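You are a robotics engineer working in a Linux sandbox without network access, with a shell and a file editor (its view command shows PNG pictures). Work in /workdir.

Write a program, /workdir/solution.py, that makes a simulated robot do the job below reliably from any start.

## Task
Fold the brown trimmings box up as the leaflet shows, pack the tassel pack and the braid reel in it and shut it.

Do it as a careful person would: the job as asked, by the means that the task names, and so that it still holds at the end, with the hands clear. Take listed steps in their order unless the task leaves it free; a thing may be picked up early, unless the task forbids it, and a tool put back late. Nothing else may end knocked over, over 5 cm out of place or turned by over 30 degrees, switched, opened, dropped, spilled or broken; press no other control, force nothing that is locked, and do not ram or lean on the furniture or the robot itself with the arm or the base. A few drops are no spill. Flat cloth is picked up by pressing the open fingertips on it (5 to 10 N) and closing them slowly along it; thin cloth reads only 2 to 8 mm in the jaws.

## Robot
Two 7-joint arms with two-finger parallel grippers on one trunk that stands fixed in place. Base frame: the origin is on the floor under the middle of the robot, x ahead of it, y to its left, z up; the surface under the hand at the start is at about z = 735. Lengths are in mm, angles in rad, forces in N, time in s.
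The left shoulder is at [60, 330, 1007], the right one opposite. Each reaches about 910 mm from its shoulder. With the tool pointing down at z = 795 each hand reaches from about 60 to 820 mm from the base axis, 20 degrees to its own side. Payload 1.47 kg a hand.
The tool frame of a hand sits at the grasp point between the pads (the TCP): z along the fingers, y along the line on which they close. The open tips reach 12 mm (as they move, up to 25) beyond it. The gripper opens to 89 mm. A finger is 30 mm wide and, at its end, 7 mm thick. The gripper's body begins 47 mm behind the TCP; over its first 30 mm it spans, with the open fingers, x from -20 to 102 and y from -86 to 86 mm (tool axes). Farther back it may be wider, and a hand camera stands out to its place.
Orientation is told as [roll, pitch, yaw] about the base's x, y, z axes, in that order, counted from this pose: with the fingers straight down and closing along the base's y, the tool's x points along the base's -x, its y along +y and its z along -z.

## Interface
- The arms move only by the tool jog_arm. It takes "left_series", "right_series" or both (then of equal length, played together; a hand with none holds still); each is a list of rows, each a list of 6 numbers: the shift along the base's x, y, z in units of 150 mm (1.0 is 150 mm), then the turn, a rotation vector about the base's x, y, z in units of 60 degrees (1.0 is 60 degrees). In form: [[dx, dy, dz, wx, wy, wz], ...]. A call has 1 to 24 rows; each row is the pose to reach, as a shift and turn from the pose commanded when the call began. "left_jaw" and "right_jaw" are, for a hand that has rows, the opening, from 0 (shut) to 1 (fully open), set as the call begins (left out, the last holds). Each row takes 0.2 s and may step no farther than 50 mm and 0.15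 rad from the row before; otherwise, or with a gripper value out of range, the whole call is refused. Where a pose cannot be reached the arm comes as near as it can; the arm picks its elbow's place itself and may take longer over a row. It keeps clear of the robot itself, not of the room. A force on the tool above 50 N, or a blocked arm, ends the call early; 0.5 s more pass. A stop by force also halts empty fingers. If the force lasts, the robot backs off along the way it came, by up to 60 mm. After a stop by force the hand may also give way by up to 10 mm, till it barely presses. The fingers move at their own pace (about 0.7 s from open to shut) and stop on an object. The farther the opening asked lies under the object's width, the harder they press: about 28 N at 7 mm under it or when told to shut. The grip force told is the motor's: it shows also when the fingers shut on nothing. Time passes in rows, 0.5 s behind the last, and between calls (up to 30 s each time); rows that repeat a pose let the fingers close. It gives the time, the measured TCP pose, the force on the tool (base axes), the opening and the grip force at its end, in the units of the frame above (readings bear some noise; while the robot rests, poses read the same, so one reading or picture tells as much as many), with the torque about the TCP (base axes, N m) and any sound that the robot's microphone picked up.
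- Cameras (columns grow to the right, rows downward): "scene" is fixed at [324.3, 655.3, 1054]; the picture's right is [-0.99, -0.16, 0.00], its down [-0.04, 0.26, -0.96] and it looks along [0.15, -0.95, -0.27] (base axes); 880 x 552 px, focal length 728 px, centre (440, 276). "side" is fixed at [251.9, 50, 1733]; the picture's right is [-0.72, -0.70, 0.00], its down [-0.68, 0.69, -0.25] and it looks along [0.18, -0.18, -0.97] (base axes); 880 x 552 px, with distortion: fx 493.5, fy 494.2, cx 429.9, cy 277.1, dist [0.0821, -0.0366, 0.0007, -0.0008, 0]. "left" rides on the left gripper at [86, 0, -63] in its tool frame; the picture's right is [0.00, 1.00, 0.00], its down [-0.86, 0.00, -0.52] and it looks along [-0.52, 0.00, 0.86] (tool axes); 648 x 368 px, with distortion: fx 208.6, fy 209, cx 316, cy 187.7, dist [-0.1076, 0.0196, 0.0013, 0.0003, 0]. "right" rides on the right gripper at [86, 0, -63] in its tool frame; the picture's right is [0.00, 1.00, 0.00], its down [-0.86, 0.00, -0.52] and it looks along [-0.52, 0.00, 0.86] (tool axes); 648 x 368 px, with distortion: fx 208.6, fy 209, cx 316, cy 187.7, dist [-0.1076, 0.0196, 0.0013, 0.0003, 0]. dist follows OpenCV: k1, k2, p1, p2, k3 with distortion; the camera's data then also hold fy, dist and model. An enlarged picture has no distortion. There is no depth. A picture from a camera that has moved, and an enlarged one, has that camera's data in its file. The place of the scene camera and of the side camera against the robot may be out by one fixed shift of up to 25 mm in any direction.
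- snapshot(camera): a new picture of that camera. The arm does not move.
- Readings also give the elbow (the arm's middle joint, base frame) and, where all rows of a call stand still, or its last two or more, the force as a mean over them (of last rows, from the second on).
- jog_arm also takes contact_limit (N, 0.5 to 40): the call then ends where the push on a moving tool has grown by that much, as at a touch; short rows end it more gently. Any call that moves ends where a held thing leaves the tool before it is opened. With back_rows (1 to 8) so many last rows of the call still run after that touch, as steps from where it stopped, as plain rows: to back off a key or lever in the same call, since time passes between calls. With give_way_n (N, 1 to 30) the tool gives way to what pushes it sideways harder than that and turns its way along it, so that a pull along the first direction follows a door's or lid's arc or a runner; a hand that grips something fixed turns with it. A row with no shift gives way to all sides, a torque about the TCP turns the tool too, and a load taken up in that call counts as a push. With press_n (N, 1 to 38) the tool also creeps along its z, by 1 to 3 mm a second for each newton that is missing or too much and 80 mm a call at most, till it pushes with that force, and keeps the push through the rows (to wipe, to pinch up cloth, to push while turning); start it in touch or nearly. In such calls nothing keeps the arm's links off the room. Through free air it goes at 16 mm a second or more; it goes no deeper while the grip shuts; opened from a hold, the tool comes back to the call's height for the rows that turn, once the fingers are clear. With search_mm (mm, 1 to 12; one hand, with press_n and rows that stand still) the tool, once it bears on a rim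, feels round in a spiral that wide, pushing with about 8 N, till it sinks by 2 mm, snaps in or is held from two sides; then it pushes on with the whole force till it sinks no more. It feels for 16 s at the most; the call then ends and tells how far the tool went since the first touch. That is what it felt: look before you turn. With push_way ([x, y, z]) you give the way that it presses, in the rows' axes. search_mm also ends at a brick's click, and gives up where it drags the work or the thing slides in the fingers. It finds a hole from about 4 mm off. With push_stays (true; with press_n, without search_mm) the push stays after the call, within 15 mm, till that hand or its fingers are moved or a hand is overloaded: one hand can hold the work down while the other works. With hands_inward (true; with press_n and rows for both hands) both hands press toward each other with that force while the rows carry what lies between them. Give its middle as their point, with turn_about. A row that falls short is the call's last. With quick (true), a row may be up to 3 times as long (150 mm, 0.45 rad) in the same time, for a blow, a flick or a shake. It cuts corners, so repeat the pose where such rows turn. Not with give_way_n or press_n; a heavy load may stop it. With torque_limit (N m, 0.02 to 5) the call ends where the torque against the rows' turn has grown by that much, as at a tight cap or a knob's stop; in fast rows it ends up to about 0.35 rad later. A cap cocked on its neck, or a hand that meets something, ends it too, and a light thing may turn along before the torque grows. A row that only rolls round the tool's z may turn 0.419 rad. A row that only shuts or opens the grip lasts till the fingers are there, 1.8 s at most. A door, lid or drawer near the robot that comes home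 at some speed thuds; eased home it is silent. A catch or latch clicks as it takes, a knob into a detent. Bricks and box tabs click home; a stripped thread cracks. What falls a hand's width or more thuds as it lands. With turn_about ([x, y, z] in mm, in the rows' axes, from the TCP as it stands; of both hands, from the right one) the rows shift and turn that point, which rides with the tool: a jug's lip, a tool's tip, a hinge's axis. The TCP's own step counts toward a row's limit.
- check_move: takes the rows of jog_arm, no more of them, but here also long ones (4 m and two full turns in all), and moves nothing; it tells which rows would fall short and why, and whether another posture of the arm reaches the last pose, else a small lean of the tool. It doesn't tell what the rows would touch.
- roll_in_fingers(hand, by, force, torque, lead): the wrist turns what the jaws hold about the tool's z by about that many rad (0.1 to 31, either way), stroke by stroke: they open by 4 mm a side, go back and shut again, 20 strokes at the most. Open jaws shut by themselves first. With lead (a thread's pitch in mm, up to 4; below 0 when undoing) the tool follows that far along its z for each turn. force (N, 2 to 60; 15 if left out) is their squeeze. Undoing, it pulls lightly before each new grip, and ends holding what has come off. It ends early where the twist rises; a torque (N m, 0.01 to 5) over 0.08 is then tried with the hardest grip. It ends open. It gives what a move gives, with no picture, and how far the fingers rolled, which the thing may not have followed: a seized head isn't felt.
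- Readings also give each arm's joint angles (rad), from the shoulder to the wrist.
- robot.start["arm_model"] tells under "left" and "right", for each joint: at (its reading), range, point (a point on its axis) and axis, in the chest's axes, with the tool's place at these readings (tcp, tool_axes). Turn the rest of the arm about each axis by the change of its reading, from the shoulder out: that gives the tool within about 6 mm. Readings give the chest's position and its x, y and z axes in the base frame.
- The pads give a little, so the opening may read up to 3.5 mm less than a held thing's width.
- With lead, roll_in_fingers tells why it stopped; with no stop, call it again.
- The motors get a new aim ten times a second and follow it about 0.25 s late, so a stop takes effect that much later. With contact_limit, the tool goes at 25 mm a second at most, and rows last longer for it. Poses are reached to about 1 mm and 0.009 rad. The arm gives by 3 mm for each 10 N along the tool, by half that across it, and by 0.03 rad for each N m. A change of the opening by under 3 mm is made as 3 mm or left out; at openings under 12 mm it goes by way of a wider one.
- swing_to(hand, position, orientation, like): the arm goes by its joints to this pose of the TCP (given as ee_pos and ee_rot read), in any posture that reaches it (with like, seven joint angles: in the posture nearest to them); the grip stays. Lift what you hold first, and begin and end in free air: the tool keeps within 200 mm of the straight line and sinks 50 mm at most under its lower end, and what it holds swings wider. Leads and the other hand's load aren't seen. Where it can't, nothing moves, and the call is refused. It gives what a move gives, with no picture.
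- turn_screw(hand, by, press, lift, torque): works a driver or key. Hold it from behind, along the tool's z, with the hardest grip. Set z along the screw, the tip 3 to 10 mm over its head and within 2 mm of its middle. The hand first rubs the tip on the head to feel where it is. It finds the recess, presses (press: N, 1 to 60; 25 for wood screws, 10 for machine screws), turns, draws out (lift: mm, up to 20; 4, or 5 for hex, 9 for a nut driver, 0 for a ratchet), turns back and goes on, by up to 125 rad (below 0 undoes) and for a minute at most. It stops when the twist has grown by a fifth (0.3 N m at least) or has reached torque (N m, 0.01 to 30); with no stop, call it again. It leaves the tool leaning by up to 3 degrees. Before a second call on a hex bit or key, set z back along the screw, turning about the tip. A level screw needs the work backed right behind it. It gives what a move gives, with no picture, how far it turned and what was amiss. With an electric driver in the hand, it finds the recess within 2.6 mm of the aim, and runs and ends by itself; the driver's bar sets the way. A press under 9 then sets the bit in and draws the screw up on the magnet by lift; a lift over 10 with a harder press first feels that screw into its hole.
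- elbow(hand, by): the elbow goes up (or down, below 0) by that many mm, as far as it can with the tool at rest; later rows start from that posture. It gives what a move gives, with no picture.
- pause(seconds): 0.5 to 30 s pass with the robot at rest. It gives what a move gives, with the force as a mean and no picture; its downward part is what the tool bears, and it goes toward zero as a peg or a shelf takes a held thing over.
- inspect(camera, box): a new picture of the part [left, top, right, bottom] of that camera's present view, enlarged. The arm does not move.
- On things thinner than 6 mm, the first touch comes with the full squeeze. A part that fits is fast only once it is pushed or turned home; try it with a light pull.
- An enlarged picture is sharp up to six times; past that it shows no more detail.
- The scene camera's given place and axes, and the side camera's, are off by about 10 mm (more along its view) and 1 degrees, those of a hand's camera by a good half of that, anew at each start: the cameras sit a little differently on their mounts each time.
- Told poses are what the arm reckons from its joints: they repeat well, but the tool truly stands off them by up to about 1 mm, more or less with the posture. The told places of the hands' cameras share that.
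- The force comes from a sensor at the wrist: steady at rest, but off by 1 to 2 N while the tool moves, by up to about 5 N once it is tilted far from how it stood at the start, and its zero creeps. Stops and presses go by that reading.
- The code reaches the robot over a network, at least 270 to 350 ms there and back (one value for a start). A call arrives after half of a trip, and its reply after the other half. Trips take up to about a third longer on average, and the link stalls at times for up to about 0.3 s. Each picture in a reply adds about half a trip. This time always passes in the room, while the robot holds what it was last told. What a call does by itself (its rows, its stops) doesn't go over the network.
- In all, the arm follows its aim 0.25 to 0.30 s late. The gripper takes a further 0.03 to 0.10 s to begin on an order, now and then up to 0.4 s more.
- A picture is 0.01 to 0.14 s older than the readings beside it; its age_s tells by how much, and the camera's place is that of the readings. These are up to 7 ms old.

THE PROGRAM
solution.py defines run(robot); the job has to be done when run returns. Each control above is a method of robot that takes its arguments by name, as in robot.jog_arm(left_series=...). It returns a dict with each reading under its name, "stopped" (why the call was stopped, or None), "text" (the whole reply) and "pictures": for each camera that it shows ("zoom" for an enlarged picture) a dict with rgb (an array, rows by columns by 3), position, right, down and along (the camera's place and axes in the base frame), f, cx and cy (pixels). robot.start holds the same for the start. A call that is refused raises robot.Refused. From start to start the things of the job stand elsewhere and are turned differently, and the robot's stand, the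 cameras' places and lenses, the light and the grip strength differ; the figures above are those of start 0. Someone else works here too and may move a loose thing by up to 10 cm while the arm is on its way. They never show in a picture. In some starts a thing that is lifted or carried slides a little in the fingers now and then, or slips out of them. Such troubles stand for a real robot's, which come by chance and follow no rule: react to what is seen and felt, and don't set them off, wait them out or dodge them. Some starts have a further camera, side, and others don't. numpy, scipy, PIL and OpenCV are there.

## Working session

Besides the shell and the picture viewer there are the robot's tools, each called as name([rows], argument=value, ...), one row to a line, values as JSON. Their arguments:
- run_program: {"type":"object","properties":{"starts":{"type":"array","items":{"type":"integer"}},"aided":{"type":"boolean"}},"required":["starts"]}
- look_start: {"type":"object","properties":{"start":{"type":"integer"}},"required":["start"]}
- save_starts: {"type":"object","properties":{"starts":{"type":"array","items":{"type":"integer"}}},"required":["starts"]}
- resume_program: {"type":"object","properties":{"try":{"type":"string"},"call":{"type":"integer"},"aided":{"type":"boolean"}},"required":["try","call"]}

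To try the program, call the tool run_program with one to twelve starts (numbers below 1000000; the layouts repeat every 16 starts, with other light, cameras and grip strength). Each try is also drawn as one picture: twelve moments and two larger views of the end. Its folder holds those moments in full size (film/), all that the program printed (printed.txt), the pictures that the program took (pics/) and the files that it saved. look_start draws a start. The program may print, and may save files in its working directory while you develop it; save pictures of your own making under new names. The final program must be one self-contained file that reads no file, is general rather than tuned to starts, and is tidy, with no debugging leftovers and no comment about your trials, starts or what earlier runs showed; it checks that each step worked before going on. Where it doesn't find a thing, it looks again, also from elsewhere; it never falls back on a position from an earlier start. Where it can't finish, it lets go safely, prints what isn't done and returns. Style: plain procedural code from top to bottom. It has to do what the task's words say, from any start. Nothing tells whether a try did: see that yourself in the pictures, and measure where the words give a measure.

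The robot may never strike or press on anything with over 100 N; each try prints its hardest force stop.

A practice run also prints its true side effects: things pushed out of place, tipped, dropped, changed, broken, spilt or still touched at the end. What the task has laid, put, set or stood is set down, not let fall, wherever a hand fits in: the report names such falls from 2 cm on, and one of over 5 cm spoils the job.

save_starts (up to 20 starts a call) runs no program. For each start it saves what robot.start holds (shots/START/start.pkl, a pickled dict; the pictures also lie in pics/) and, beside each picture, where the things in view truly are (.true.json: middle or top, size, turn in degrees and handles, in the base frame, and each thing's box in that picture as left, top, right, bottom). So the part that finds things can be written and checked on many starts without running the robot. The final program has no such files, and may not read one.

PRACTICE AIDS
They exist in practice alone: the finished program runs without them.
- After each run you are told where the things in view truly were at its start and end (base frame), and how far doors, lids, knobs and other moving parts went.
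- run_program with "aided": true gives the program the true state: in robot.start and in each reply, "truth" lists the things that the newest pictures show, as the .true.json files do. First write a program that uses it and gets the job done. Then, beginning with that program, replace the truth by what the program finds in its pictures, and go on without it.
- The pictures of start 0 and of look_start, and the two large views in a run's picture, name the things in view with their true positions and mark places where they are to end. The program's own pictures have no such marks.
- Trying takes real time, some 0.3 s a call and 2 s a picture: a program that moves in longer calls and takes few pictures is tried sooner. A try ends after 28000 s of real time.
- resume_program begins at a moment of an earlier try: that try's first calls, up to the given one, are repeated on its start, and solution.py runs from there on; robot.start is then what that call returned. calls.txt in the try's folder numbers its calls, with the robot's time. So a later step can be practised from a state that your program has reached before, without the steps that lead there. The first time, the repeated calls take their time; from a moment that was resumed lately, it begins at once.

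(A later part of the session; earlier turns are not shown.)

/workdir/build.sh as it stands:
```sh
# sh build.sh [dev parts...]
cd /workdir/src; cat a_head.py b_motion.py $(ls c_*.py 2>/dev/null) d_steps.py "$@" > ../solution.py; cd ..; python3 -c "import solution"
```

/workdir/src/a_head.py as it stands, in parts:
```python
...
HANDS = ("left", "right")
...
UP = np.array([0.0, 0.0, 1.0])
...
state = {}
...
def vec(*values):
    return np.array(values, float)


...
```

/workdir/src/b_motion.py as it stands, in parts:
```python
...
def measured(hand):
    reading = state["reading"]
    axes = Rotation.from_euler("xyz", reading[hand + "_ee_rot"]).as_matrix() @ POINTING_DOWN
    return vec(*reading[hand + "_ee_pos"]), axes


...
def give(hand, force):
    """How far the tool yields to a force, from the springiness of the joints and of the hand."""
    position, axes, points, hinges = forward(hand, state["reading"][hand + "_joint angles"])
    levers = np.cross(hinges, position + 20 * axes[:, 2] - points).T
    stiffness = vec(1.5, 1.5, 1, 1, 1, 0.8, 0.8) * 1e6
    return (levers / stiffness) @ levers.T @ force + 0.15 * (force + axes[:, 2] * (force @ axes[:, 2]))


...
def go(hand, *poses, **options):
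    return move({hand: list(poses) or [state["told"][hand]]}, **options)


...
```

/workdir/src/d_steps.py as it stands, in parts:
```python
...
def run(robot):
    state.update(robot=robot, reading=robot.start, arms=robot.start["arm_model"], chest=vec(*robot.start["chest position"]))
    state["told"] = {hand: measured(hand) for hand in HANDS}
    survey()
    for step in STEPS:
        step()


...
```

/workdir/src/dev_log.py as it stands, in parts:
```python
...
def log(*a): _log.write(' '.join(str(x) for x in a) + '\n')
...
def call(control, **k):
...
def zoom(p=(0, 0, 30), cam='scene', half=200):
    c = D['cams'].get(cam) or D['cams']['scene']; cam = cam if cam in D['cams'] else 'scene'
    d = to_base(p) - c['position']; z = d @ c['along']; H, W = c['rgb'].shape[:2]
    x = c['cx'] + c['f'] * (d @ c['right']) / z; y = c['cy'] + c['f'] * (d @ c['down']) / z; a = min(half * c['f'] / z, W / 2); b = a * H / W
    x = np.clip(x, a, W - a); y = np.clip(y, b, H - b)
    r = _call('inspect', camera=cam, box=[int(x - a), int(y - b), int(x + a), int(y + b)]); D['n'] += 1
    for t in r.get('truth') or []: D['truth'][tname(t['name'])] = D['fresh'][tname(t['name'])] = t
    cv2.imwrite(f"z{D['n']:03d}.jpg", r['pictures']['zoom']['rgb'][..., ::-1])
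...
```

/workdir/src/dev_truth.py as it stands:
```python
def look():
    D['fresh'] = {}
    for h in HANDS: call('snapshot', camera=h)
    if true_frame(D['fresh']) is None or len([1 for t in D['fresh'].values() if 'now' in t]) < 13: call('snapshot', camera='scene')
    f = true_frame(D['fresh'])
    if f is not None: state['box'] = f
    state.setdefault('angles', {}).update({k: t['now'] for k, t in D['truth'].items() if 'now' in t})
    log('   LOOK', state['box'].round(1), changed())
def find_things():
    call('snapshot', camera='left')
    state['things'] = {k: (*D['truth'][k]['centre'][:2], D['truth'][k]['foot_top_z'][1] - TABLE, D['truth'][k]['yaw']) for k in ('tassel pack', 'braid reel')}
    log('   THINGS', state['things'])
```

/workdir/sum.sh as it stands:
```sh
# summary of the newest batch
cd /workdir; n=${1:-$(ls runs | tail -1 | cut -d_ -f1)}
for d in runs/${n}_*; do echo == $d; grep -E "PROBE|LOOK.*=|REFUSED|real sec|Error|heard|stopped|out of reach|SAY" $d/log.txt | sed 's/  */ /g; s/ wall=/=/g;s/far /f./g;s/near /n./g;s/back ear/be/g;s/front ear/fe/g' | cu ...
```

run_program(starts=[0,5,14], aided=true)

```text
start 0: the program ran to its end; ended at 49 s after 31 calls; force stops 1, the hardest at 50 N; side effects: tr box is still touched; picture: runs/027_start0/film.png
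truly, at the start (base frame, mm): brown trimmings box middle [484.0, -312.0, 736.0], turned -174.0 degrees; tassel pack middle [445.0, 173.0, 752.0], turned 65.0 degrees; brown trimmings box inside top [484.0, -313.0, 738.0], turned -174.0 degrees; braid reel middle [526.0, 124.0, 752.0], turned 49.0 degrees; trimmings board middle [483.0, 150.0, 739.0], turned 59.0 degrees; brown trimmings box right side middle [365.0, -324.0, 736.0], turned to -0.0 degrees (shut 90.0, open 0.0); brown trimmings box inner wall middle [467.0, -147.0, 736.0], turned to 0.0 degrees (shut 90.0, open 0.0); brown trimmings box right back ear middle [376.0, -426.0, 736.0], turned to 0.0 degrees (shut 90.0, open 0.0); brown trimmings box back wall middle [494.0, -415.0, 736.0], turned to -0.0 degrees (shut 90.0, open 0.0); brown trimmings box right front ear middle [355.0, -222.0, 736.0], turned to -0.0 degrees (shut 90.0, open 0.0); brown trimmings box wall top middle [470.0, -177.0, 736.0], turned to -0.0 degrees (shut 90.0, open 0.0); brown trimmings box front wall middle [473.0, -208.0, 736.0], turned to -0.0 degrees (shut 90.0, open 0.0); brown trimmings box left front ear middle [592.0, -198.0, 736.0], turned to -0.0 degrees (shut 90.0, open 0.0); brown trimmings box right lid wing middle [397.0, -528.0, 736.0], turned to 0.0 degrees (shut 90.0, open 0.0); brown trimmings box left side middle [602.0, -300.0, 736.0], turned to -0.0 degrees (shut 90.0, open 0.0); brown trimmings box lid middle [504.0, -514.0, 736.0], turned to 0.0 degrees (shut 90.0, open 0.0)
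truly, at the end (base frame, mm): brown trimmings box middle [482.0, -314.0, 736.0], turned -175.0 degrees; tassel pack middle [445.0, 173.0, 752.0], turned 65.0 degrees; brown trimmings box inside top [482.0, -315.0, 738.0], turned -175.0 degrees; braid reel middle [526.0, 124.0, 752.0], turned 49.0 degrees; brown trimmings box left side middle [600.0, -302.0, 737.0], turned to 0.9 degrees (shut 90.0, open 0.0); brown trimmings box front wall middle [472.0, -210.0, 737.0], turned to 0.1 degrees (shut 90.0, open 0.0); brown trimmings box left back ear middle [610.0, -404.0, 737.0], turned to 0.0 degrees (shut 90.0, open 0.0); brown trimmings box wall top middle [469.0, -179.0, 737.0], turned to 0.0 degrees (shut 90.0, open 0.0); brown trimmings box right side middle [363.0, -325.0, 737.0], turned to 0.1 degrees (shut 90.0, open 0.0); brown trimmings box back wall middle [492.0, -417.0, 736.0], turned to 0.0 degrees (shut 90.0, open 0.0); brown trimmings box left front ear middle [591.0, -200.0, 737.0], turned to 0.1 degrees (shut 90.0, open 0.0); brown trimmings box right front ear middle [354.0, -223.0, 737.0], turned to 0.1 degrees (shut 90.0, open 0.0); brown trimmings box inner wall middle [466.0, -149.0, 737.0], turned to 0.0 degrees (shut 90.0, open 0.0); brown trimmings box right back ear middle [373.0, -427.0, 737.0], turned to 0.0 degrees (shut 90.0, open 0.0); brown trimmings box left lid wing middle [609.0, -509.0, 737.0], turned to 0.0 degrees (shut 90.0, open 0.0); brown trimmings box lid middle [501.0, -516.0, 736.0], turned to -0.0 degrees (shut 90.0, open 0.0)
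truly, parts that move: brown trimmings box right side turns from 90 (shut) to 0 (open) degrees: -0 at the start, -0 to 0.1 on the way, 0.1 at the end; brown trimmings box inner wall turns from 90 (shut) to 0 (open) degrees: 0 at the start, 0 to 0 on the way, 0 at the end; brown trimmings box right back ear turns from 90 (shut) to 0 (open) degrees: 0 at the start, 0 to 0 on the way, 0 at the end; brown trimmings box back wall turns from 90 (shut) to 0 (open) degrees: -0 at the start, -0 to -0 on the way, 0 at the end; brown trimmings box right front ear turns from 90 (shut) to 0 (open) degrees: -0 at the start, -0 to 0.1 on the way, 0.1 at the end; brown trimmings box wall top turns from 90 (shut) to 0 (open) degrees: -0 at the start, -0 to -0 on the way, 0 at the end; brown trimmings box front wall turns from 90 (shut) to 0 (open) degrees: -0 at the start, -0 to 0.1 on the way, 0.1 at the end; brown trimmings box left front ear turns from 90 (shut) to 0 (open) degrees: -0 at the start, -0 to 0.1 on the way, 0.1 at the end

start 5: the program ran to its end; ended at 541 s after 273 calls; force stops 1, the hardest at 50 N; side effects: tr box lid is still touched; tr box right front ear is still touched; picture: runs/027_start5/film.png
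truly, at the start (base frame, mm): brown trimmings box middle [334.0, -139.0, 736.0], turned -165.0 degrees; tassel pack middle [401.0, 252.0, 752.0], turned -19.0 degrees; brown trimmings box inside top [334.0, -140.0, 738.0], turned -165.0 degrees; braid reel middle [360.0, 166.0, 752.0], turned -35.0 degrees; brown trimmings box left lid wing middle [492.0, -310.0, 736.0], turned to 0.0 degrees (shut 90.0, open 0.0); box folding leaflet middle [725.0, -187.0, 868.0], turned -85.0 degrees; trimmings board middle [382.0, 212.0, 739.0], turned -25.0 degrees; brown trimmings box left back ear middle [475.0, -207.0, 736.0], turned to 0.0 degrees (shut 90.0, open 0.0); brown trimmings box lid middle [387.0, -335.0, 736.0], turned to 0.0 degrees (shut 90.0, open 0.0); brown trimmings box lid flap middle [411.0, -426.0, 736.0], turned to 0.0 degrees (shut 90.0, open 0.0); brown trimmings box back wall middle [361.0, -239.0, 736.0], turned to -0.0 degrees (shut 90.0, open 0.0); brown trimmings box left side middle [449.0, -108.0, 736.0], turned to -0.0 degrees (shut 90.0, open 0.0); brown trimmings box right lid wing middle [283.0, -366.0, 736.0], turned to 0.0 degrees (shut 90.0, open 0.0); brown trimmings box left front ear middle [422.0, -9.0, 736.0], turned to -0.0 degrees (shut 90.0, open 0.0); brown trimmings box right back ear middle [246.0, -269.0, 736.0], turned to 0.0 degrees (shut 90.0, open 0.0); brown trimmings box inner wall middle [291.0, 21.0, 736.0], turned to -0.0 degrees (shut 90.0, open 0.0)
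truly, at the end (base frame, mm): brown trimmings box middle [388.0, -139.0, 736.0], turned -178.0 degrees; tassel pack middle [387.0, -161.0, 746.0], turned -13.0 degrees; brown trimmings box inside top [388.0, -141.0, 738.0], turned -178.0 degrees; braid reel middle [388.0, -110.0, 746.0], turned -33.0 degrees; brown trimmings box lid middle [388.0, -153.0, 837.0], turned to 42.2 degrees (shut 90.0, open 0.0); brown trimmings box right front ear middle [315.0, -60.0, 769.0], turned to 73.6 degrees (shut 90.0, open 0.0); brown trimmings box right lid wing middle [300.0, -141.0, 823.0], turned to 88.5 degrees (shut 90.0, open 0.0); brown trimmings box lid flap middle [385.0, -77.0, 876.0], turned to 57.1 degrees (shut 90.0, open 0.0); brown trimmings box right side middle [291.0, -143.0, 764.0], turned to 79.0 degrees (shut 90.0, open 0.0); brown trimmings box right back ear middle [317.0, -198.0, 768.0], turned to 124.7 degrees (shut 90.0, open 0.0); brown trimmings box back wall middle [391.0, -212.0, 764.0], turned to 97.7 degrees (shut 90.0, open 0.0); brown trimmings box front wall middle [383.0, -35.0, 737.0], turned to 0.7 degrees (shut 90.0, open 0.0); brown trimmings box left lid wing middle [479.0, -134.0, 824.0], turned to 78.2 degrees (shut 90.0, open 0.0); brown trimmings box wall top middle [382.0, -4.0, 737.0], turned to 0.0 degrees (shut 90.0, open 0.0); brown trimmings box left back ear middle [464.0, -196.0, 770.0], turned to 117.3 degrees (shut 90.0, open 0.0); brown trimmings box inner wall middle [381.0, 27.0, 738.0], turned to -0.0 degrees (shut 90.0, open 0.0)
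truly, parts that move: brown trimmings box left lid wing turns from 90 (shut) to 0 (open) degrees: 0 at the start, 0 to 152.8 on the way, 78.2 at the end; brown trimmings box left back ear turns from 90 (shut) to 0 (open) degrees: 0 at the start, -12.1 to 132 on the way, 117.3 at the end; brown trimmings box lid turns from 90 (shut) to 0 (open) degrees: 0 at the start, -0.1 to 42.2 on the way, 42.2 at the end; brown trimmings box lid flap turns from 90 (shut) to 0 (open) degrees: 0 at the start, 0 to 98.7 on the way, 57.1 at the end; brown trimmings box back wall turns from 90 (shut) to 0 (open) degrees: -0 at the start, -0.2 to 98.9 on the way, 97.7 at the end; brown trimmings box left side turns from 90 (shut) to 0 (open) degrees: -0 at the start, -0 to 140.6 on the way, 67.6 at the end; brown trimmings box right lid wing turns from 90 (shut) to 0 (open) degrees: 0 at the start, 0 to 157.6 on the way, 88.5 at the end; brown trimmings box left front ear turns from 90 (shut) to 0 (open) degrees: -0 at the start, -12.1 to 130.9 on the way, 60.6 at the end

start 14: the program ran to its end; ended at 606 s after 296 calls; force stops 0; side effects: tr board was pushed out of place; tr box lid is still touched; picture: runs/027_start14/film.png
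truly, at the start (base frame, mm): brown trimmings box middle [532.0, -237.0, 736.0], turned -179.0 degrees; tassel pack middle [514.0, 132.0, 752.0], turned -14.0 degrees; brown trimmings box inside top [532.0, -239.0, 738.0], turned -179.0 degrees; braid reel middle [482.0, 43.0, 752.0], turned -30.0 degrees; brown trimmings box right back ear middle [415.0, -341.0, 736.0], turned to 0.0 degrees (shut 90.0, open 0.0); brown trimmings box right side middle [413.0, -239.0, 736.0], turned to -0.0 degrees (shut 90.0, open 0.0); brown trimmings box back wall middle [534.0, -341.0, 736.0], turned to -0.0 degrees (shut 90.0, open 0.0); trimmings board middle [499.0, 90.0, 739.0], turned -20.0 degrees; brown trimmings box right lid wing middle [427.0, -445.0, 736.0], turned to 0.0 degrees (shut 90.0, open 0.0); brown trimmings box lid middle [535.0, -440.0, 736.0], turned to 0.0 degrees (shut 90.0, open 0.0); brown trimmings box right front ear middle [412.0, -136.0, 736.0], turned to -0.0 degrees (shut 90.0, open 0.0); brown trimmings box front wall middle [531.0, -133.0, 736.0], turned to -0.0 degrees (shut 90.0, open 0.0); brown trimmings box left back ear middle [653.0, -338.0, 736.0], turned to 0.0 degrees (shut 90.0, open 0.0); brown trimmings box left side middle [651.0, -235.0, 736.0], turned to -0.0 degrees (shut 90.0, open 0.0); brown trimmings box wall top middle [530.0, -102.0, 736.0], turned to -0.0 degrees (shut 90.0, open 0.0); brown trimmings box left lid wing middle [643.0, -442.0, 736.0], turned to 0.0 degrees (shut 90.0, open 0.0)
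truly, at the end (base frame, mm): brown trimmings box middle [517.0, -122.0, 736.0], turned 179.0 degrees; tassel pack middle [517.0, -156.0, 746.0], turned 0.0 degrees; brown trimmings box inside top [517.0, -124.0, 738.0], turned 179.0 degrees; braid reel middle [518.0, -95.0, 746.0], turned -20.0 degrees; brown trimmings box lid flap middle [516.0, -206.0, 934.0], turned to 63.3 degrees (shut 90.0, open 0.0); brown trimmings box lid middle [515.0, -229.0, 853.0], turned to 37.7 degrees (shut 90.0, open 0.0); brown trimmings box left lid wing middle [602.0, -209.0, 855.0], turned to 91.0 degrees (shut 90.0, open 0.0); brown trimmings box right lid wing middle [430.0, -206.0, 855.0], turned to 93.5 degrees (shut 90.0, open 0.0); brown trimmings box back wall middle [516.0, -215.0, 759.0], turned to 54.0 degrees (shut 90.0, open 0.0); brown trimmings box right front ear middle [450.0, -37.0, 768.0], turned to 68.5 degrees (shut 90.0, open 0.0); brown trimmings box left front ear middle [587.0, -43.0, 768.0], turned to 75.1 degrees (shut 90.0, open 0.0); brown trimmings box left back ear middle [583.0, -201.0, 768.0], turned to 81.1 degrees (shut 90.0, open 0.0); brown trimmings box right back ear middle [449.0, -198.0, 768.0], turned to 81.5 degrees (shut 90.0, open 0.0); brown trimmings box front wall middle [519.0, -18.0, 737.0], turned to 0.1 degrees (shut 90.0, open 0.0); brown trimmings box wall top middle [520.0, 13.0, 737.0], turned to 0.1 degrees (shut 90.0, open 0.0); brown trimmings box inner wall middle [520.0, 43.0, 737.0], turned to 0.2 degrees (shut 90.0, open 0.0)
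truly, parts that move: brown trimmings box right back ear turns from 90 (shut) to 0 (open) degrees: 0 at the start, -14.6 to 129.4 on the way, 81.5 at the end; brown trimmings box right side turns from 90 (shut) to 0 (open) degrees: -0 at the start, -0 to 141.7 on the way, 82.1 at the end; brown trimmings box back wall turns from 90 (shut) to 0 (open) degrees: -0 at the start, -0.1 to 93.2 on the way, 54 at the end; brown trimmings box right lid wing turns from 90 (shut) to 0 (open) degrees: 0 at the start, 0 to 157.3 on the way, 93.5 at the end; brown trimmings box lid turns from 90 (shut) to 0 (open) degrees: 0 at the start, -0.1 to 68.1 on the way, 37.7 at the end; brown trimmings box right front ear turns from 90 (shut) to 0 (open) degrees: -0 at the start, -14.6 to 127.7 on the way, 68.5 at the end; brown trimmings box front wall turns from 90 (shut) to 0 (open) degrees: -0 at the start, -0 to 1.9 on the way, 0.1 at the end; brown trimmings box left back ear turns from 90 (shut) to 0 (open) degrees: 0 at the start, -11.7 to 129.7 on the way, 81.1 at the end
```

```bash
sh /workdir/sum.sh "" 330
```

```text
== runs/027_start0
PROBE right 270 right hand would fall short: row 12, 13, 14, 15, 16, 17, 18, 19 (row 12: the arm would meet the robot's body; short by 10.0 mm and 0.0 rad; no clear posture reaches the last pose from here; it does with the tool turned by [-0.524, 0.0, 0.0] rad about the base axes)
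PROBE left 270 left hand would fall short: row 11, 13, 14, 15, 16, 17, 18, 19 (row 11: the arm would meet the robot's body; short by 8.0 mm and 0.0 rad; no clear posture reaches the last pose from here; it does with the tool turned by [0.524, 0.0, 0.0] rad about the base axes)
PROBE left 330 left hand would fall short: row 10, 12, 13, 14, 15, 16, 17, 18, 19 (row 10: the arm would meet the robot's body; short by 6.0 mm and 0.0 rad; no clear posture reaches the last pose from here)
[30] 48s fold_panel/lift_edge: R[161.4,-12.5,3.0] F[-1,-1,2] stopped in row 3 (left hand): the force on the tool passed its limit at 50 N (the readings are from after the stop); the commanded pose is now the measured one
 raise RuntimeError(f"a move was stopped: {reply['stopped']}")
RuntimeError: a move was stopped: stopped in row 3 (left hand): the force on the tool passed its limit at 50 N (the readings are from after the stop); the commanded pose is now the measured one
real seconds 97
== runs/027_start14
PROBE right 270 right hand would fall short: row 10, 13, 14, 15, 16, 17, 18, 19 (row 10: joint 4 at its end (1 is at the shoulder); short by 8.0 mm and 0.0 rad; no clear posture reaches the last pose from here; it does with the tool turned by [-0.524, 0.0, 0.0] rad about the base axes)
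PROBE left 270 left hand would fall short: row 10, 13, 14, 15, 16, 17, 18, 19 (row 10: joint 4 at its end (1 is at the shoulder); short by 6.0 mm and 0.0 rad; no clear posture reaches the last pose from here; it does with the tool turned by [0.524, 0.0, 0.0] rad about the base axes)
PROBE left 330 left hand would fall short: row 10, 12, 13, 14, 15, 16, 17, 18, 19 (row 10: the arm would meet the robot's body; short by 6.0 mm and 0.0 rad; no clear posture reaches the last pose from here)
 LOOK [ 530.1 -236.8 0.6] f.side=83.2
 LOOK [ 518.4 -272. -0.2] n.side=84.1
 LOOK [ 517.4 -271.2 -0.2] f.be=75.2 f.side=81.8
 LOOK [ 517.2 -270.8 0. ] n.be=75.4 n.side=82.4
 LOOK [ 516.8 -270.4 -0.2] f.fe=75.5 f.side=79.4
 LOOK [ 516.2 -270.4 -0.2] n.fe=74.0
 LOOK [ 515.2 -270.2 0. ] f.side=67.3
 LOOK [ 518. -125.2 0. ] f.side=83.9
 LOOK [ 517.8 -125. -0. ] n.wing=93.6
 LOOK [ 516.6 -124.8 -0.5] f.wing=91.6
 LOOK [ 516.4 -124.7 -0.4] flap=57.1
 LOOK [ 516.4 -124.4 -0.4] f.side=76.6 lid=7.3 n.side=76.8
[253] 519s run/pack: L[-0.2,-33.4,6.7] F[0,-1,0] w44.5 stopped in row 7 (left hand): the force on the tool changed by as much as was asked; the commanded pose now lies on the row's line, as f.along as the tool got
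[270] 549s run/pack: L[0.5,26.7,6.7] F[-1,0,0] w56.0 stopped in row 7 (left hand): the force on the tool changed by as much as was asked; the commanded pose now lies on the row's line, as f.along as the tool got
 LOOK [ 517.3 -122.4 -1.1] back=54.0 f.be=81.1 flap=63.3 lid=37.7 n.be=81.5 n.fe=68.5
real seconds 1275
== runs/027_start5
PROBE right 270 right hand would fall short: row 13, 14, 15, 16, 17, 18, 19 (row 13: joint 4 at its end (1 is at the shoulder); short by 10.0 mm and 0.0 rad; no clear posture reaches the last pose from here; it does with the tool turned by [-0.524, 0.0, 0.0] rad about the base axes)
PROBE left 270 left hand would fall short: row 11, 13, 14, 15, 16, 17, 18, 19 (row 11: the arm would meet the robot's body; short by 7.0 mm and 0.0 rad; no clear posture reaches the last pose from here; it does with the tool turned by [0.524, 0.0, 0.0] rad about the base axes)
PROBE left 330 left hand would fall short: row 12, 13, 14, 15, 16, 17, 18, 19 (row 12: joint 4 at its end (1 is at the shoulder); short by 10.0 mm and 0.0 rad; no clear posture reaches the last pose from here)
 LOOK [ 332.4 -138.9 14.9] f.side=83.2
 LOOK [ 389.8 -153. -0. ] n.side=84.1
 LOOK [ 389.2 -152.6 0.2] f.be=76.8 f.side=81.3
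 LOOK [ 389.4 -151.6 0.3] n.be=75.8 n.side=81.9
 LOOK [ 388.6 -152. 0.5] f.fe=75.7
 LOOK [ 388.6 -151.8 0.5] n.fe=75.6
 LOOK [ 388.2 -151. 0.7] f.fe=60.4 f.side=67.2
 LOOK [ 388.4 -151. 0.2] n.wing=93.8
 LOOK [ 386.8 -149.6 0.2] f.wing=91.0
 LOOK [ 386.3 -147.9 0.1] flap=57.1
 LOOK [ 385.5 -146.9 0.1] lid=5.1 n.side=76.9
[244] 493s run/pack: L[0.4,-33.1,6.5] F[0,0,0] w44.5 stopped in row 7 (left hand): the force on the tool changed by as much as was asked; the commanded pose now lies on the row's line, as f.along as the tool got
[261] 521s run/pack: L[0.3,26.8,6.0] F[0,0,0] w56.0 stopped in row 7 (left hand): the force on the tool changed by as much as was asked; the commanded pose now lies on the row's line, as f.along as the tool got
[272] 540s shut_lid/rise: L[-78.0,83.9,60.6] F[-1,1,2] stopped in row 3 (left hand): the force on the tool passed its limit at 50 N (the readings are from after the stop); the commanded pose is now the measured one
 raise RuntimeError(f"a move was stopped: {reply['stopped']}")
RuntimeError: a move was stopped: stopped in row 3 (left hand): the force on the tool passed its limit at 50 N (the readings are from after the stop); the commanded pose is now the measured one
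real seconds 1136
```

```bash
cd /workdir; for n in 0 5 14; do echo == $n; grep -E "lift_edge" runs/027_start$n/log.txt | awk 'NR%4!=1' | cut -c1-130 | sed 's/lift_edge\/press//; s/fold_[a-z]*\/lift_edge/ARC/'; done; sed -n '/step\/fold_front/,/LOOK/p' runs/027_start14/log.txt | cut -c1-140 | tail -22 | head -16
```

```text
== 0
[28] 45s : L[-10.2,11.5,3.5] F[-1,4,26] R[168.1,-11.4,2.7] F[-1,0,4] 
[29] 47s : L[-10.2,11.4,3.4] F[-1,4,26] R[161.9,-11.8,3.1] F[12,0,4] 
[30] 48s ARC: R[161.4,-12.5,3.0] F[-1,-1,2] stopped in row 3 (left hand): the force on the tool passed its limit 
  File "solution.py", line 297, in lift_edge
== 5
[28] 41s : L[-10.2,11.7,3.4] F[0,3,27] R[165.6,-11.6,1.3] F[-1,0,4] 
[29] 44s : L[-10.6,11.6,3.4] F[-1,3,27] R[160.4,-12.3,1.5] F[10,1,4] 
[30] 47s ARC: L[-10.0,11.1,3.7] F[-1,2,26] R[136.8,-13.4,46.6] F[8,-1,6] 
[59] 101s : L[-166.8,11.0,2.5] F[0,2,4] R[9.3,-10.5,2.8] F[0,-2,25] 
[60] 103s : L[-161.7,8.8,2.4] F[-9,3,11] R[9.4,-10.5,2.9] F[1,-2,25] 
[61] 106s ARC: L[-140.1,9.3,45.1] F[-12,3,9] R[9.4,-10.4,2.9] F[2,-1,24] 
[132] 252s : L[-0.2,211.5,0.6] F[-1,1,5] R[-1.7,-35.2,2.9] F[1,-1,26] 
[133] 254s : L[0.5,207.5,0.7] F[-1,5,8] R[-1.7,-35.2,2.9] F[1,-2,26] 
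[134] 258s ARC: L[-0.4,171.5,79.5] F[0,0,0] R[-1.7,-35.8,2.9] F[1,-1,27] 
[165] 317s : L[-154.5,-206.0,2.4] F[-1,2,4] R[8.9,-228.5,2.7] F[1,-1,26] 
[166] 319s : L[-150.2,-207.3,2.5] F[-10,5,9] R[8.9,-228.5,2.7] F[2,-1,25] 
[167] 323s ARC: L[-131.9,-207.1,39.1] F[-11,6,8] R[9.4,-228.4,2.7] F[2,-1,25] 
[184] 362s : L[-9.9,-204.3,3.6] F[-1,2,25] R[154.2,-226.8,1.4] F[1,0,3] 
[185] 364s : L[-9.9,-204.3,3.6] F[-1,2,25] R[148.3,-227.1,1.6] F[11,2,6] 
[186] 368s ARC: L[-9.4,-204.5,3.5] F[-2,2,25] R[128.4,-227.9,40.0] F[8,1,6] 
[203] 404s : L[-2.2,-174.7,3.5] F[-1,5,27] R[0.8,-343.1,-0.4] F[0,0,0] 
[204] 406s : L[-2.2,-174.7,3.5] F[-1,4,26] R[0.9,-336.7,-0.5] F[-4,-11,7] 
[205] 410s ARC: L[-2.2,-176.1,3.5] F[-1,4,26] R[1.4,-313.1,36.6] F[2,-4,2] 
[222] 449s : L[0.1,25.4,5.6] F[-1,3,27] R[0.1,-296.2,2.8] F[0,-1,1] 
[223] 451s : L[0.2,25.4,5.6] F[-1,3,27] R[-0.0,-291.3,1.9] F[-1,-6,2] 
[224] 455s ARC: L[0.2,25.4,5.6] F[-2,3,27] R[-0.6,-203.6,164.6] F[0,-1,1] 
== 14
[28] 42s : L[-10.4,11.1,3.6] F[1,2,25] R[168.5,-11.9,2.2] F[-2,0,4] 
[29] 44s : L[-10.6,11.2,3.6] F[0,2,25] R[160.9,-12.4,2.5] F[11,0,4] 
[30] 47s ARC: L[-10.5,10.8,3.6] F[-1,3,26] R[136.9,-13.6,47.3] F[8,-1,5] 
[60] 106s : L[-167.3,10.6,2.1] F[-1,2,5] R[9.5,-10.6,3.4] F[2,-1,24] 
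[61] 108s : L[-161.6,9.2,2.3] F[-10,6,12] R[9.4,-10.6,3.5] F[3,-1,24] 
[62] 111s ARC: L[-140.2,9.5,45.1] F[-11,5,9] R[9.2,-10.6,3.5] F[3,-1,24] 
[132] 261s : L[0.2,211.4,0.5] F[-2,1,3] R[-1.8,-35.8,3.4] F[1,0,25] 
[133] 263s : L[2.0,206.3,0.6] F[-2,6,8] R[-1.9,-35.8,3.4] F[1,0,25] 
[134] 266s ARC: L[-0.2,169.9,77.8] F[-1,0,0] R[-1.9,-35.3,3.4] F[0,0,25] 
[174] 345s : L[-155.2,-205.0,2.2] F[-2,2,4] R[9.3,-226.6,3.4] F[1,-2,25] 
[175] 348s : L[-149.8,-207.2,2.0] F[-10,4,10] R[9.3,-226.6,3.4] F[2,-2,24] 
[176] 351s ARC: L[-132.2,-207.0,38.5] F[-12,6,8] R[9.1,-226.6,3.4] F[2,-1,24] 
[193] 391s : L[-10.3,-204.9,3.4] F[-3,4,26] R[155.2,-227.5,2.1] F[-1,0,3] 
[194] 393s : L[-10.3,-205.1,3.4] F[-3,4,26] R[148.0,-227.9,2.5] F[11,0,4] 
[195] 396s ARC: L[-9.4,-205.9,3.4] F[-4,3,26] R[127.7,-228.5,41.0] F[8,0,6] 
[212] 434s : L[-0.1,-173.6,3.3] F[-2,3,26] R[0.1,-342.9,0.1] F[-1,0,2] 
[213] 436s : L[-0.1,-173.7,3.3] F[-2,3,26] R[1.1,-335.8,0.1] F[-2,-11,6] 
[214] 440s ARC: L[-0.1,-176.0,3.3] F[-2,3,26] R[0.8,-311.6,36.1] F[1,-3,0] 
[231] 477s : L[-0.5,25.5,5.4] F[-1,0,26] R[-0.0,-294.9,0.7] F[0,-1,0] 
[232] 480s : L[-0.5,25.6,5.4] F[-2,1,26] R[-0.1,-290.2,-0.1] F[-2,-7,4] 
[233] 483s ARC: L[-0.5,24.5,5.4] F[-1,1,25] R[-0.2,-203.1,162.1] F[-1,-1,0] 
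[132] 261s lift_edge/press: L[0.2,211.4,0.5] F[-2,1,3] R[-1.8,-35.8,3.4] F[1,0,25] 
[133] 263s lift_edge/press: L[2.0,206.3,0.6] F[-2,6,8] R[-1.9,-35.8,3.4] F[1,0,25] 
[134] 266s fold_front/lift_edge: L[-0.2,169.9,77.8] F[-1,0,0] R[-1.9,-35.3,3.4] F[0,0,25] 
[135] 268s step/fold_front: L[0.1,212.7,12.1] F[-1,0,0] R[-1.9,-35.3,3.3] F[-2,-1,28] 
[136] 272s step/fold_front: L[-0.7,91.8,97.3] F[0,0,0] R[-1.9,-35.3,3.3] F[-2,-1,28] 
[137] 274s step/fold_front: L[-0.3,30.8,60.5] F[-1,0,0] R[-1.9,-35.2,3.3] F[-2,-1,28] 
[138] 277s step/fold_front: L[-0.2,17.0,42.2] F[-1,0,0] R[-1.9,-35.2,3.3] F[-2,-1,28] 
[139] 279s step/fold_front: L[-0.6,26.5,26.1] F[0,0,0] R[-1.8,-35.2,3.3] F[-2,-1,28] 
[140] 282s step/fold_front: L[-0.1,55.5,13.4] F[-1,0,0] R[-1.8,-35.2,3.3] F[-2,-1,28] 
[141] 283s step/fold_front: L[0.2,53.4,7.2] F[-1,0,0] R[-1.8,-35.2,3.3] F[-2,-1,28] 
[142] 285s fold_front/bear_down: L[-0.9,54.4,2.9] F[-2,1,23] R[-1.8,-35.2,3.3] F[-1,-1,27] 
[143] 288s fold_front/rise: L[-0.9,54.4,2.9] F[-2,2,25] R[-3.2,-33.1,107.7] F[0,0,0] 
[144] 290s step/fold_front: L[-0.9,54.4,2.9] F[-2,1,25] R[65.0,72.2,67.7] F[0,-1,0] 
[145] 293s fold_front/press: L[-0.9,54.3,2.9] F[-2,1,25] R[71.0,71.2,33.3] F[3,1,12] 
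[146] 295s fold_front/press: L[-1.0,54.3,2.9] F[-2,1,25] R[83.4,69.7,23.5] F[15,2,28] 
[147] 297s fold_front/rise: L[-1.1,54.3,2.9] F[-2,1,25] R[78.5,70.8,97.6] F[0,0,0] 
```

```bash
cd /workdir; python3 - <<'EOF'
import pickle
st=pickle.load(open('shots/0/start.pkl','rb'))
open('src/dev_resume.py','w').write('ARMS='+repr(st['arm_model'])+'''
def resume(robot,*box):
    state.update(robot=robot, reading=robot.start, arms=ARMS, chest=vec(0,0,1007), box=vec(*box))
    if 'left_ee_pos' not in robot.start: call('pause',seconds=0.5)
    state['told']={}
    for h in HANDS:
        F=vec(*state['reading'][h+'_wrist_force']);p,R=measured(h)
        state['told'][h]=(p-give(h,F) if np.linalg.norm(F)>3 else p,R)
''')
EOF
cat > src/dev_x.py <<'EOF'
def _run(robot):
    resume(robot,483.8,-311.7,5.7)
    h='right';p,R=state['told'][h]
    for z in (1,2,3,4,5,6,7,8,9,10,11,12):
        go(h,(p+UP*z,R))
        log('     T',state['reading']['left_wrist_torque'],state['reading']['left_gripper_width'])
    zoom((60,0,20),half=130)
EOF
sh build.sh dev_log.py dev_truth.py dev_resume.py dev_x.py; sed -n 27,32p runs/027_start0/calls.txt | cut -c1-200
```

```text
27 43.0 s jog_arm
28 44.6 s jog_arm
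29 47.0 s jog_arm
30 48.3 s jog_arm
31 48.7 s inspect
```

resume_program(try="027_start0", call=29, aided=true)

```text
start 0: the program ran to its end; ended at 61 s after 14 calls; force stops 0; side effects: tr box is still touched; tr box left side is still touched; picture: runs/028_start0/film.png
truly, at the start (base frame, mm): brown trimmings box middle [484.0, -312.0, 736.0], turned -174.0 degrees; tassel pack middle [445.0, 173.0, 752.0], turned 65.0 degrees; brown trimmings box inside top [484.0, -313.0, 738.0], turned -174.0 degrees; braid reel middle [526.0, 124.0, 752.0], turned 49.0 degrees; trimmings board middle [483.0, 150.0, 739.0], turned 59.0 degrees; brown trimmings box right side middle [365.0, -324.0, 736.0], turned to -0.0 degrees (shut 90.0, open 0.0); brown trimmings box inner wall middle [467.0, -147.0, 736.0], turned to 0.0 degrees (shut 90.0, open 0.0); brown trimmings box right back ear middle [376.0, -426.0, 736.0], turned to 0.0 degrees (shut 90.0, open 0.0); brown trimmings box back wall middle [494.0, -415.0, 736.0], turned to -0.0 degrees (shut 90.0, open 0.0); brown trimmings box right front ear middle [355.0, -222.0, 736.0], turned to -0.0 degrees (shut 90.0, open 0.0); brown trimmings box wall top middle [470.0, -177.0, 736.0], turned to -0.0 degrees (shut 90.0, open 0.0); brown trimmings box front wall middle [473.0, -208.0, 736.0], turned to -0.0 degrees (shut 90.0, open 0.0); brown trimmings box left front ear middle [592.0, -198.0, 736.0], turned to -0.0 degrees (shut 90.0, open 0.0); brown trimmings box right lid wing middle [397.0, -528.0, 736.0], turned to 0.0 degrees (shut 90.0, open 0.0); brown trimmings box left side middle [602.0, -300.0, 736.0], turned to -0.0 degrees (shut 90.0, open 0.0); brown trimmings box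 lid middle [504.0, -514.0, 736.0], turned to 0.0 degrees (shut 90.0, open 0.0)
truly, at the end (base frame, mm): brown trimmings box middle [482.0, -312.0, 736.0], turned -174.0 degrees; tassel pack middle [445.0, 173.0, 752.0], turned 65.0 degrees; brown trimmings box inside top [482.0, -314.0, 738.0], turned -174.0 degrees; braid reel middle [526.0, 124.0, 752.0], turned 49.0 degrees; brown trimmings box left side middle [600.0, -301.0, 740.0], turned to 8.1 degrees (shut 90.0, open 0.0); brown trimmings box front wall middle [472.0, -209.0, 736.0], turned to 0.0 degrees (shut 90.0, open 0.0); brown trimmings box left back ear middle [610.0, -403.0, 740.0], turned to 0.0 degrees (shut 90.0, open 0.0); brown trimmings box wall top middle [469.0, -178.0, 737.0], turned to -0.0 degrees (shut 90.0, open 0.0); brown trimmings box right side middle [364.0, -324.0, 736.0], turned to 0.0 degrees (shut 90.0, open 0.0); brown trimmings box back wall middle [492.0, -416.0, 736.0], turned to 0.0 degrees (shut 90.0, open 0.0); brown trimmings box left front ear middle [590.0, -199.0, 740.0], turned to 0.0 degrees (shut 90.0, open 0.0); brown trimmings box right front ear middle [354.0, -222.0, 737.0], turned to 0.0 degrees (shut 90.0, open 0.0); brown trimmings box inner wall middle [466.0, -148.0, 737.0], turned to -0.0 degrees (shut 90.0, open 0.0); brown trimmings box right back ear middle [374.0, -426.0, 736.0], turned to 0.0 degrees (shut 90.0, open 0.0); brown trimmings box left lid wing middle [610.0, -508.0, 737.0], turned to -0.0 degrees (shut 90.0, open 0.0); brown trimmings box lid middle [502.0, -515.0, 737.0], turned to -0.0 degrees (shut 90.0, open 0.0)
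truly, parts that move: brown trimmings box right side turns from 90 (shut) to 0 (open) degrees: -0 at the start, -0 to -0 on the way, 0 at the end; brown trimmings box inner wall turns from 90 (shut) to 0 (open) degrees: 0 at the start, 0 to 0 on the way, -0 at the end; brown trimmings box right back ear turns from 90 (shut) to 0 (open) degrees: 0 at the start, 0 to 0 on the way, 0 at the end; brown trimmings box back wall turns from 90 (shut) to 0 (open) degrees: -0 at the start, -0 to -0 on the way, 0 at the end; brown trimmings box right front ear turns from 90 (shut) to 0 (open) degrees: -0 at the start, -0 to -0 on the way, 0 at the end; brown trimmings box wall top turns from 90 (shut) to 0 (open) degrees: -0 at the start, -0 to -0 on the way, -0 at the end; brown trimmings box front wall turns from 90 (shut) to 0 (open) degrees: -0 at the start, -0 to -0 on the way, 0 at the end; brown trimmings box left front ear turns from 90 (shut) to 0 (open) degrees: -0 at the start, -0 to -0 on the way, 0 at the end
```

```bash
cd /workdir; d=$(ls -d runs/* | tail -1); cat $d/log.txt | cut -c1-200 | paste - - ; cp $d/z*.jpg v/a.jpg
```

```text
[1] 49s run/_run: L[-10.4,11.3,3.3] F[-2,3,26] R[161.4,-11.8,3.1] F[13,0,2] 	     T [-0.18, 0.12, 0.0] 0.0
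[2] 50s run/_run: L[-11.1,11.2,3.1] F[-2,4,26] R[161.0,-12.5,3.1] F[13,-1,1] 	     T [-0.22, 0.14, -0.08] 0.0
[3] 51s run/_run: L[-11.3,11.1,3.1] F[-2,4,26] R[160.8,-12.6,3.2] F[13,-1,0] 	     T [-0.22, 0.13, -0.06] 0.0
[4] 52s run/_run: L[-11.5,11.0,3.1] F[-2,4,26] R[160.7,-12.7,4.2] F[13,-1,0] 	     T [-0.23, 0.15, -0.06] 0.0
[5] 53s run/_run: L[-11.6,11.0,3.1] F[-2,4,26] R[160.5,-12.7,4.4] F[11,0,-1] 	     T [-0.21, 0.12, -0.05] 0.0
[6] 54s run/_run: L[-11.6,10.9,3.1] F[-2,4,26] R[160.2,-12.5,5.2] F[11,-1,-1] 	     T [-0.21, 0.13, -0.06] 0.0
[7] 55s run/_run: L[-11.5,11.1,3.5] F[-2,4,26] R[160.1,-12.8,6.2] F[11,-1,-1] 	     T [-0.25, 0.13, -0.06] 0.0
[8] 56s run/_run: L[-11.5,11.1,3.5] F[-2,4,26] R[160.0,-12.7,7.7] F[11,-1,-1] 	     T [-0.2, 0.15, -0.04] 0.0
[9] 57s run/_run: L[-11.6,11.0,3.5] F[-3,4,26] R[159.9,-12.8,8.2] F[12,-1,-1] 	     T [-0.25, 0.12, -0.04] 0.0
[10] 58s run/_run: L[-11.6,11.0,3.5] F[-3,4,27] R[159.4,-13.0,9.6] F[11,-1,-1] 	     T [-0.19, 0.12, -0.05] 0.0
[11] 59s run/_run: L[-11.7,11.1,3.5] F[-3,4,27] R[159.4,-13.0,9.6] F[11,-1,-1] 	     T [-0.22, 0.12, -0.05] 0.0
[12] 60s run/_run: L[-11.7,11.1,3.5] F[-3,4,26] R[159.1,-12.7,10.7] F[10,-2,-1] 	     T [-0.22, 0.16, -0.06] 0.0
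real seconds 129	
```

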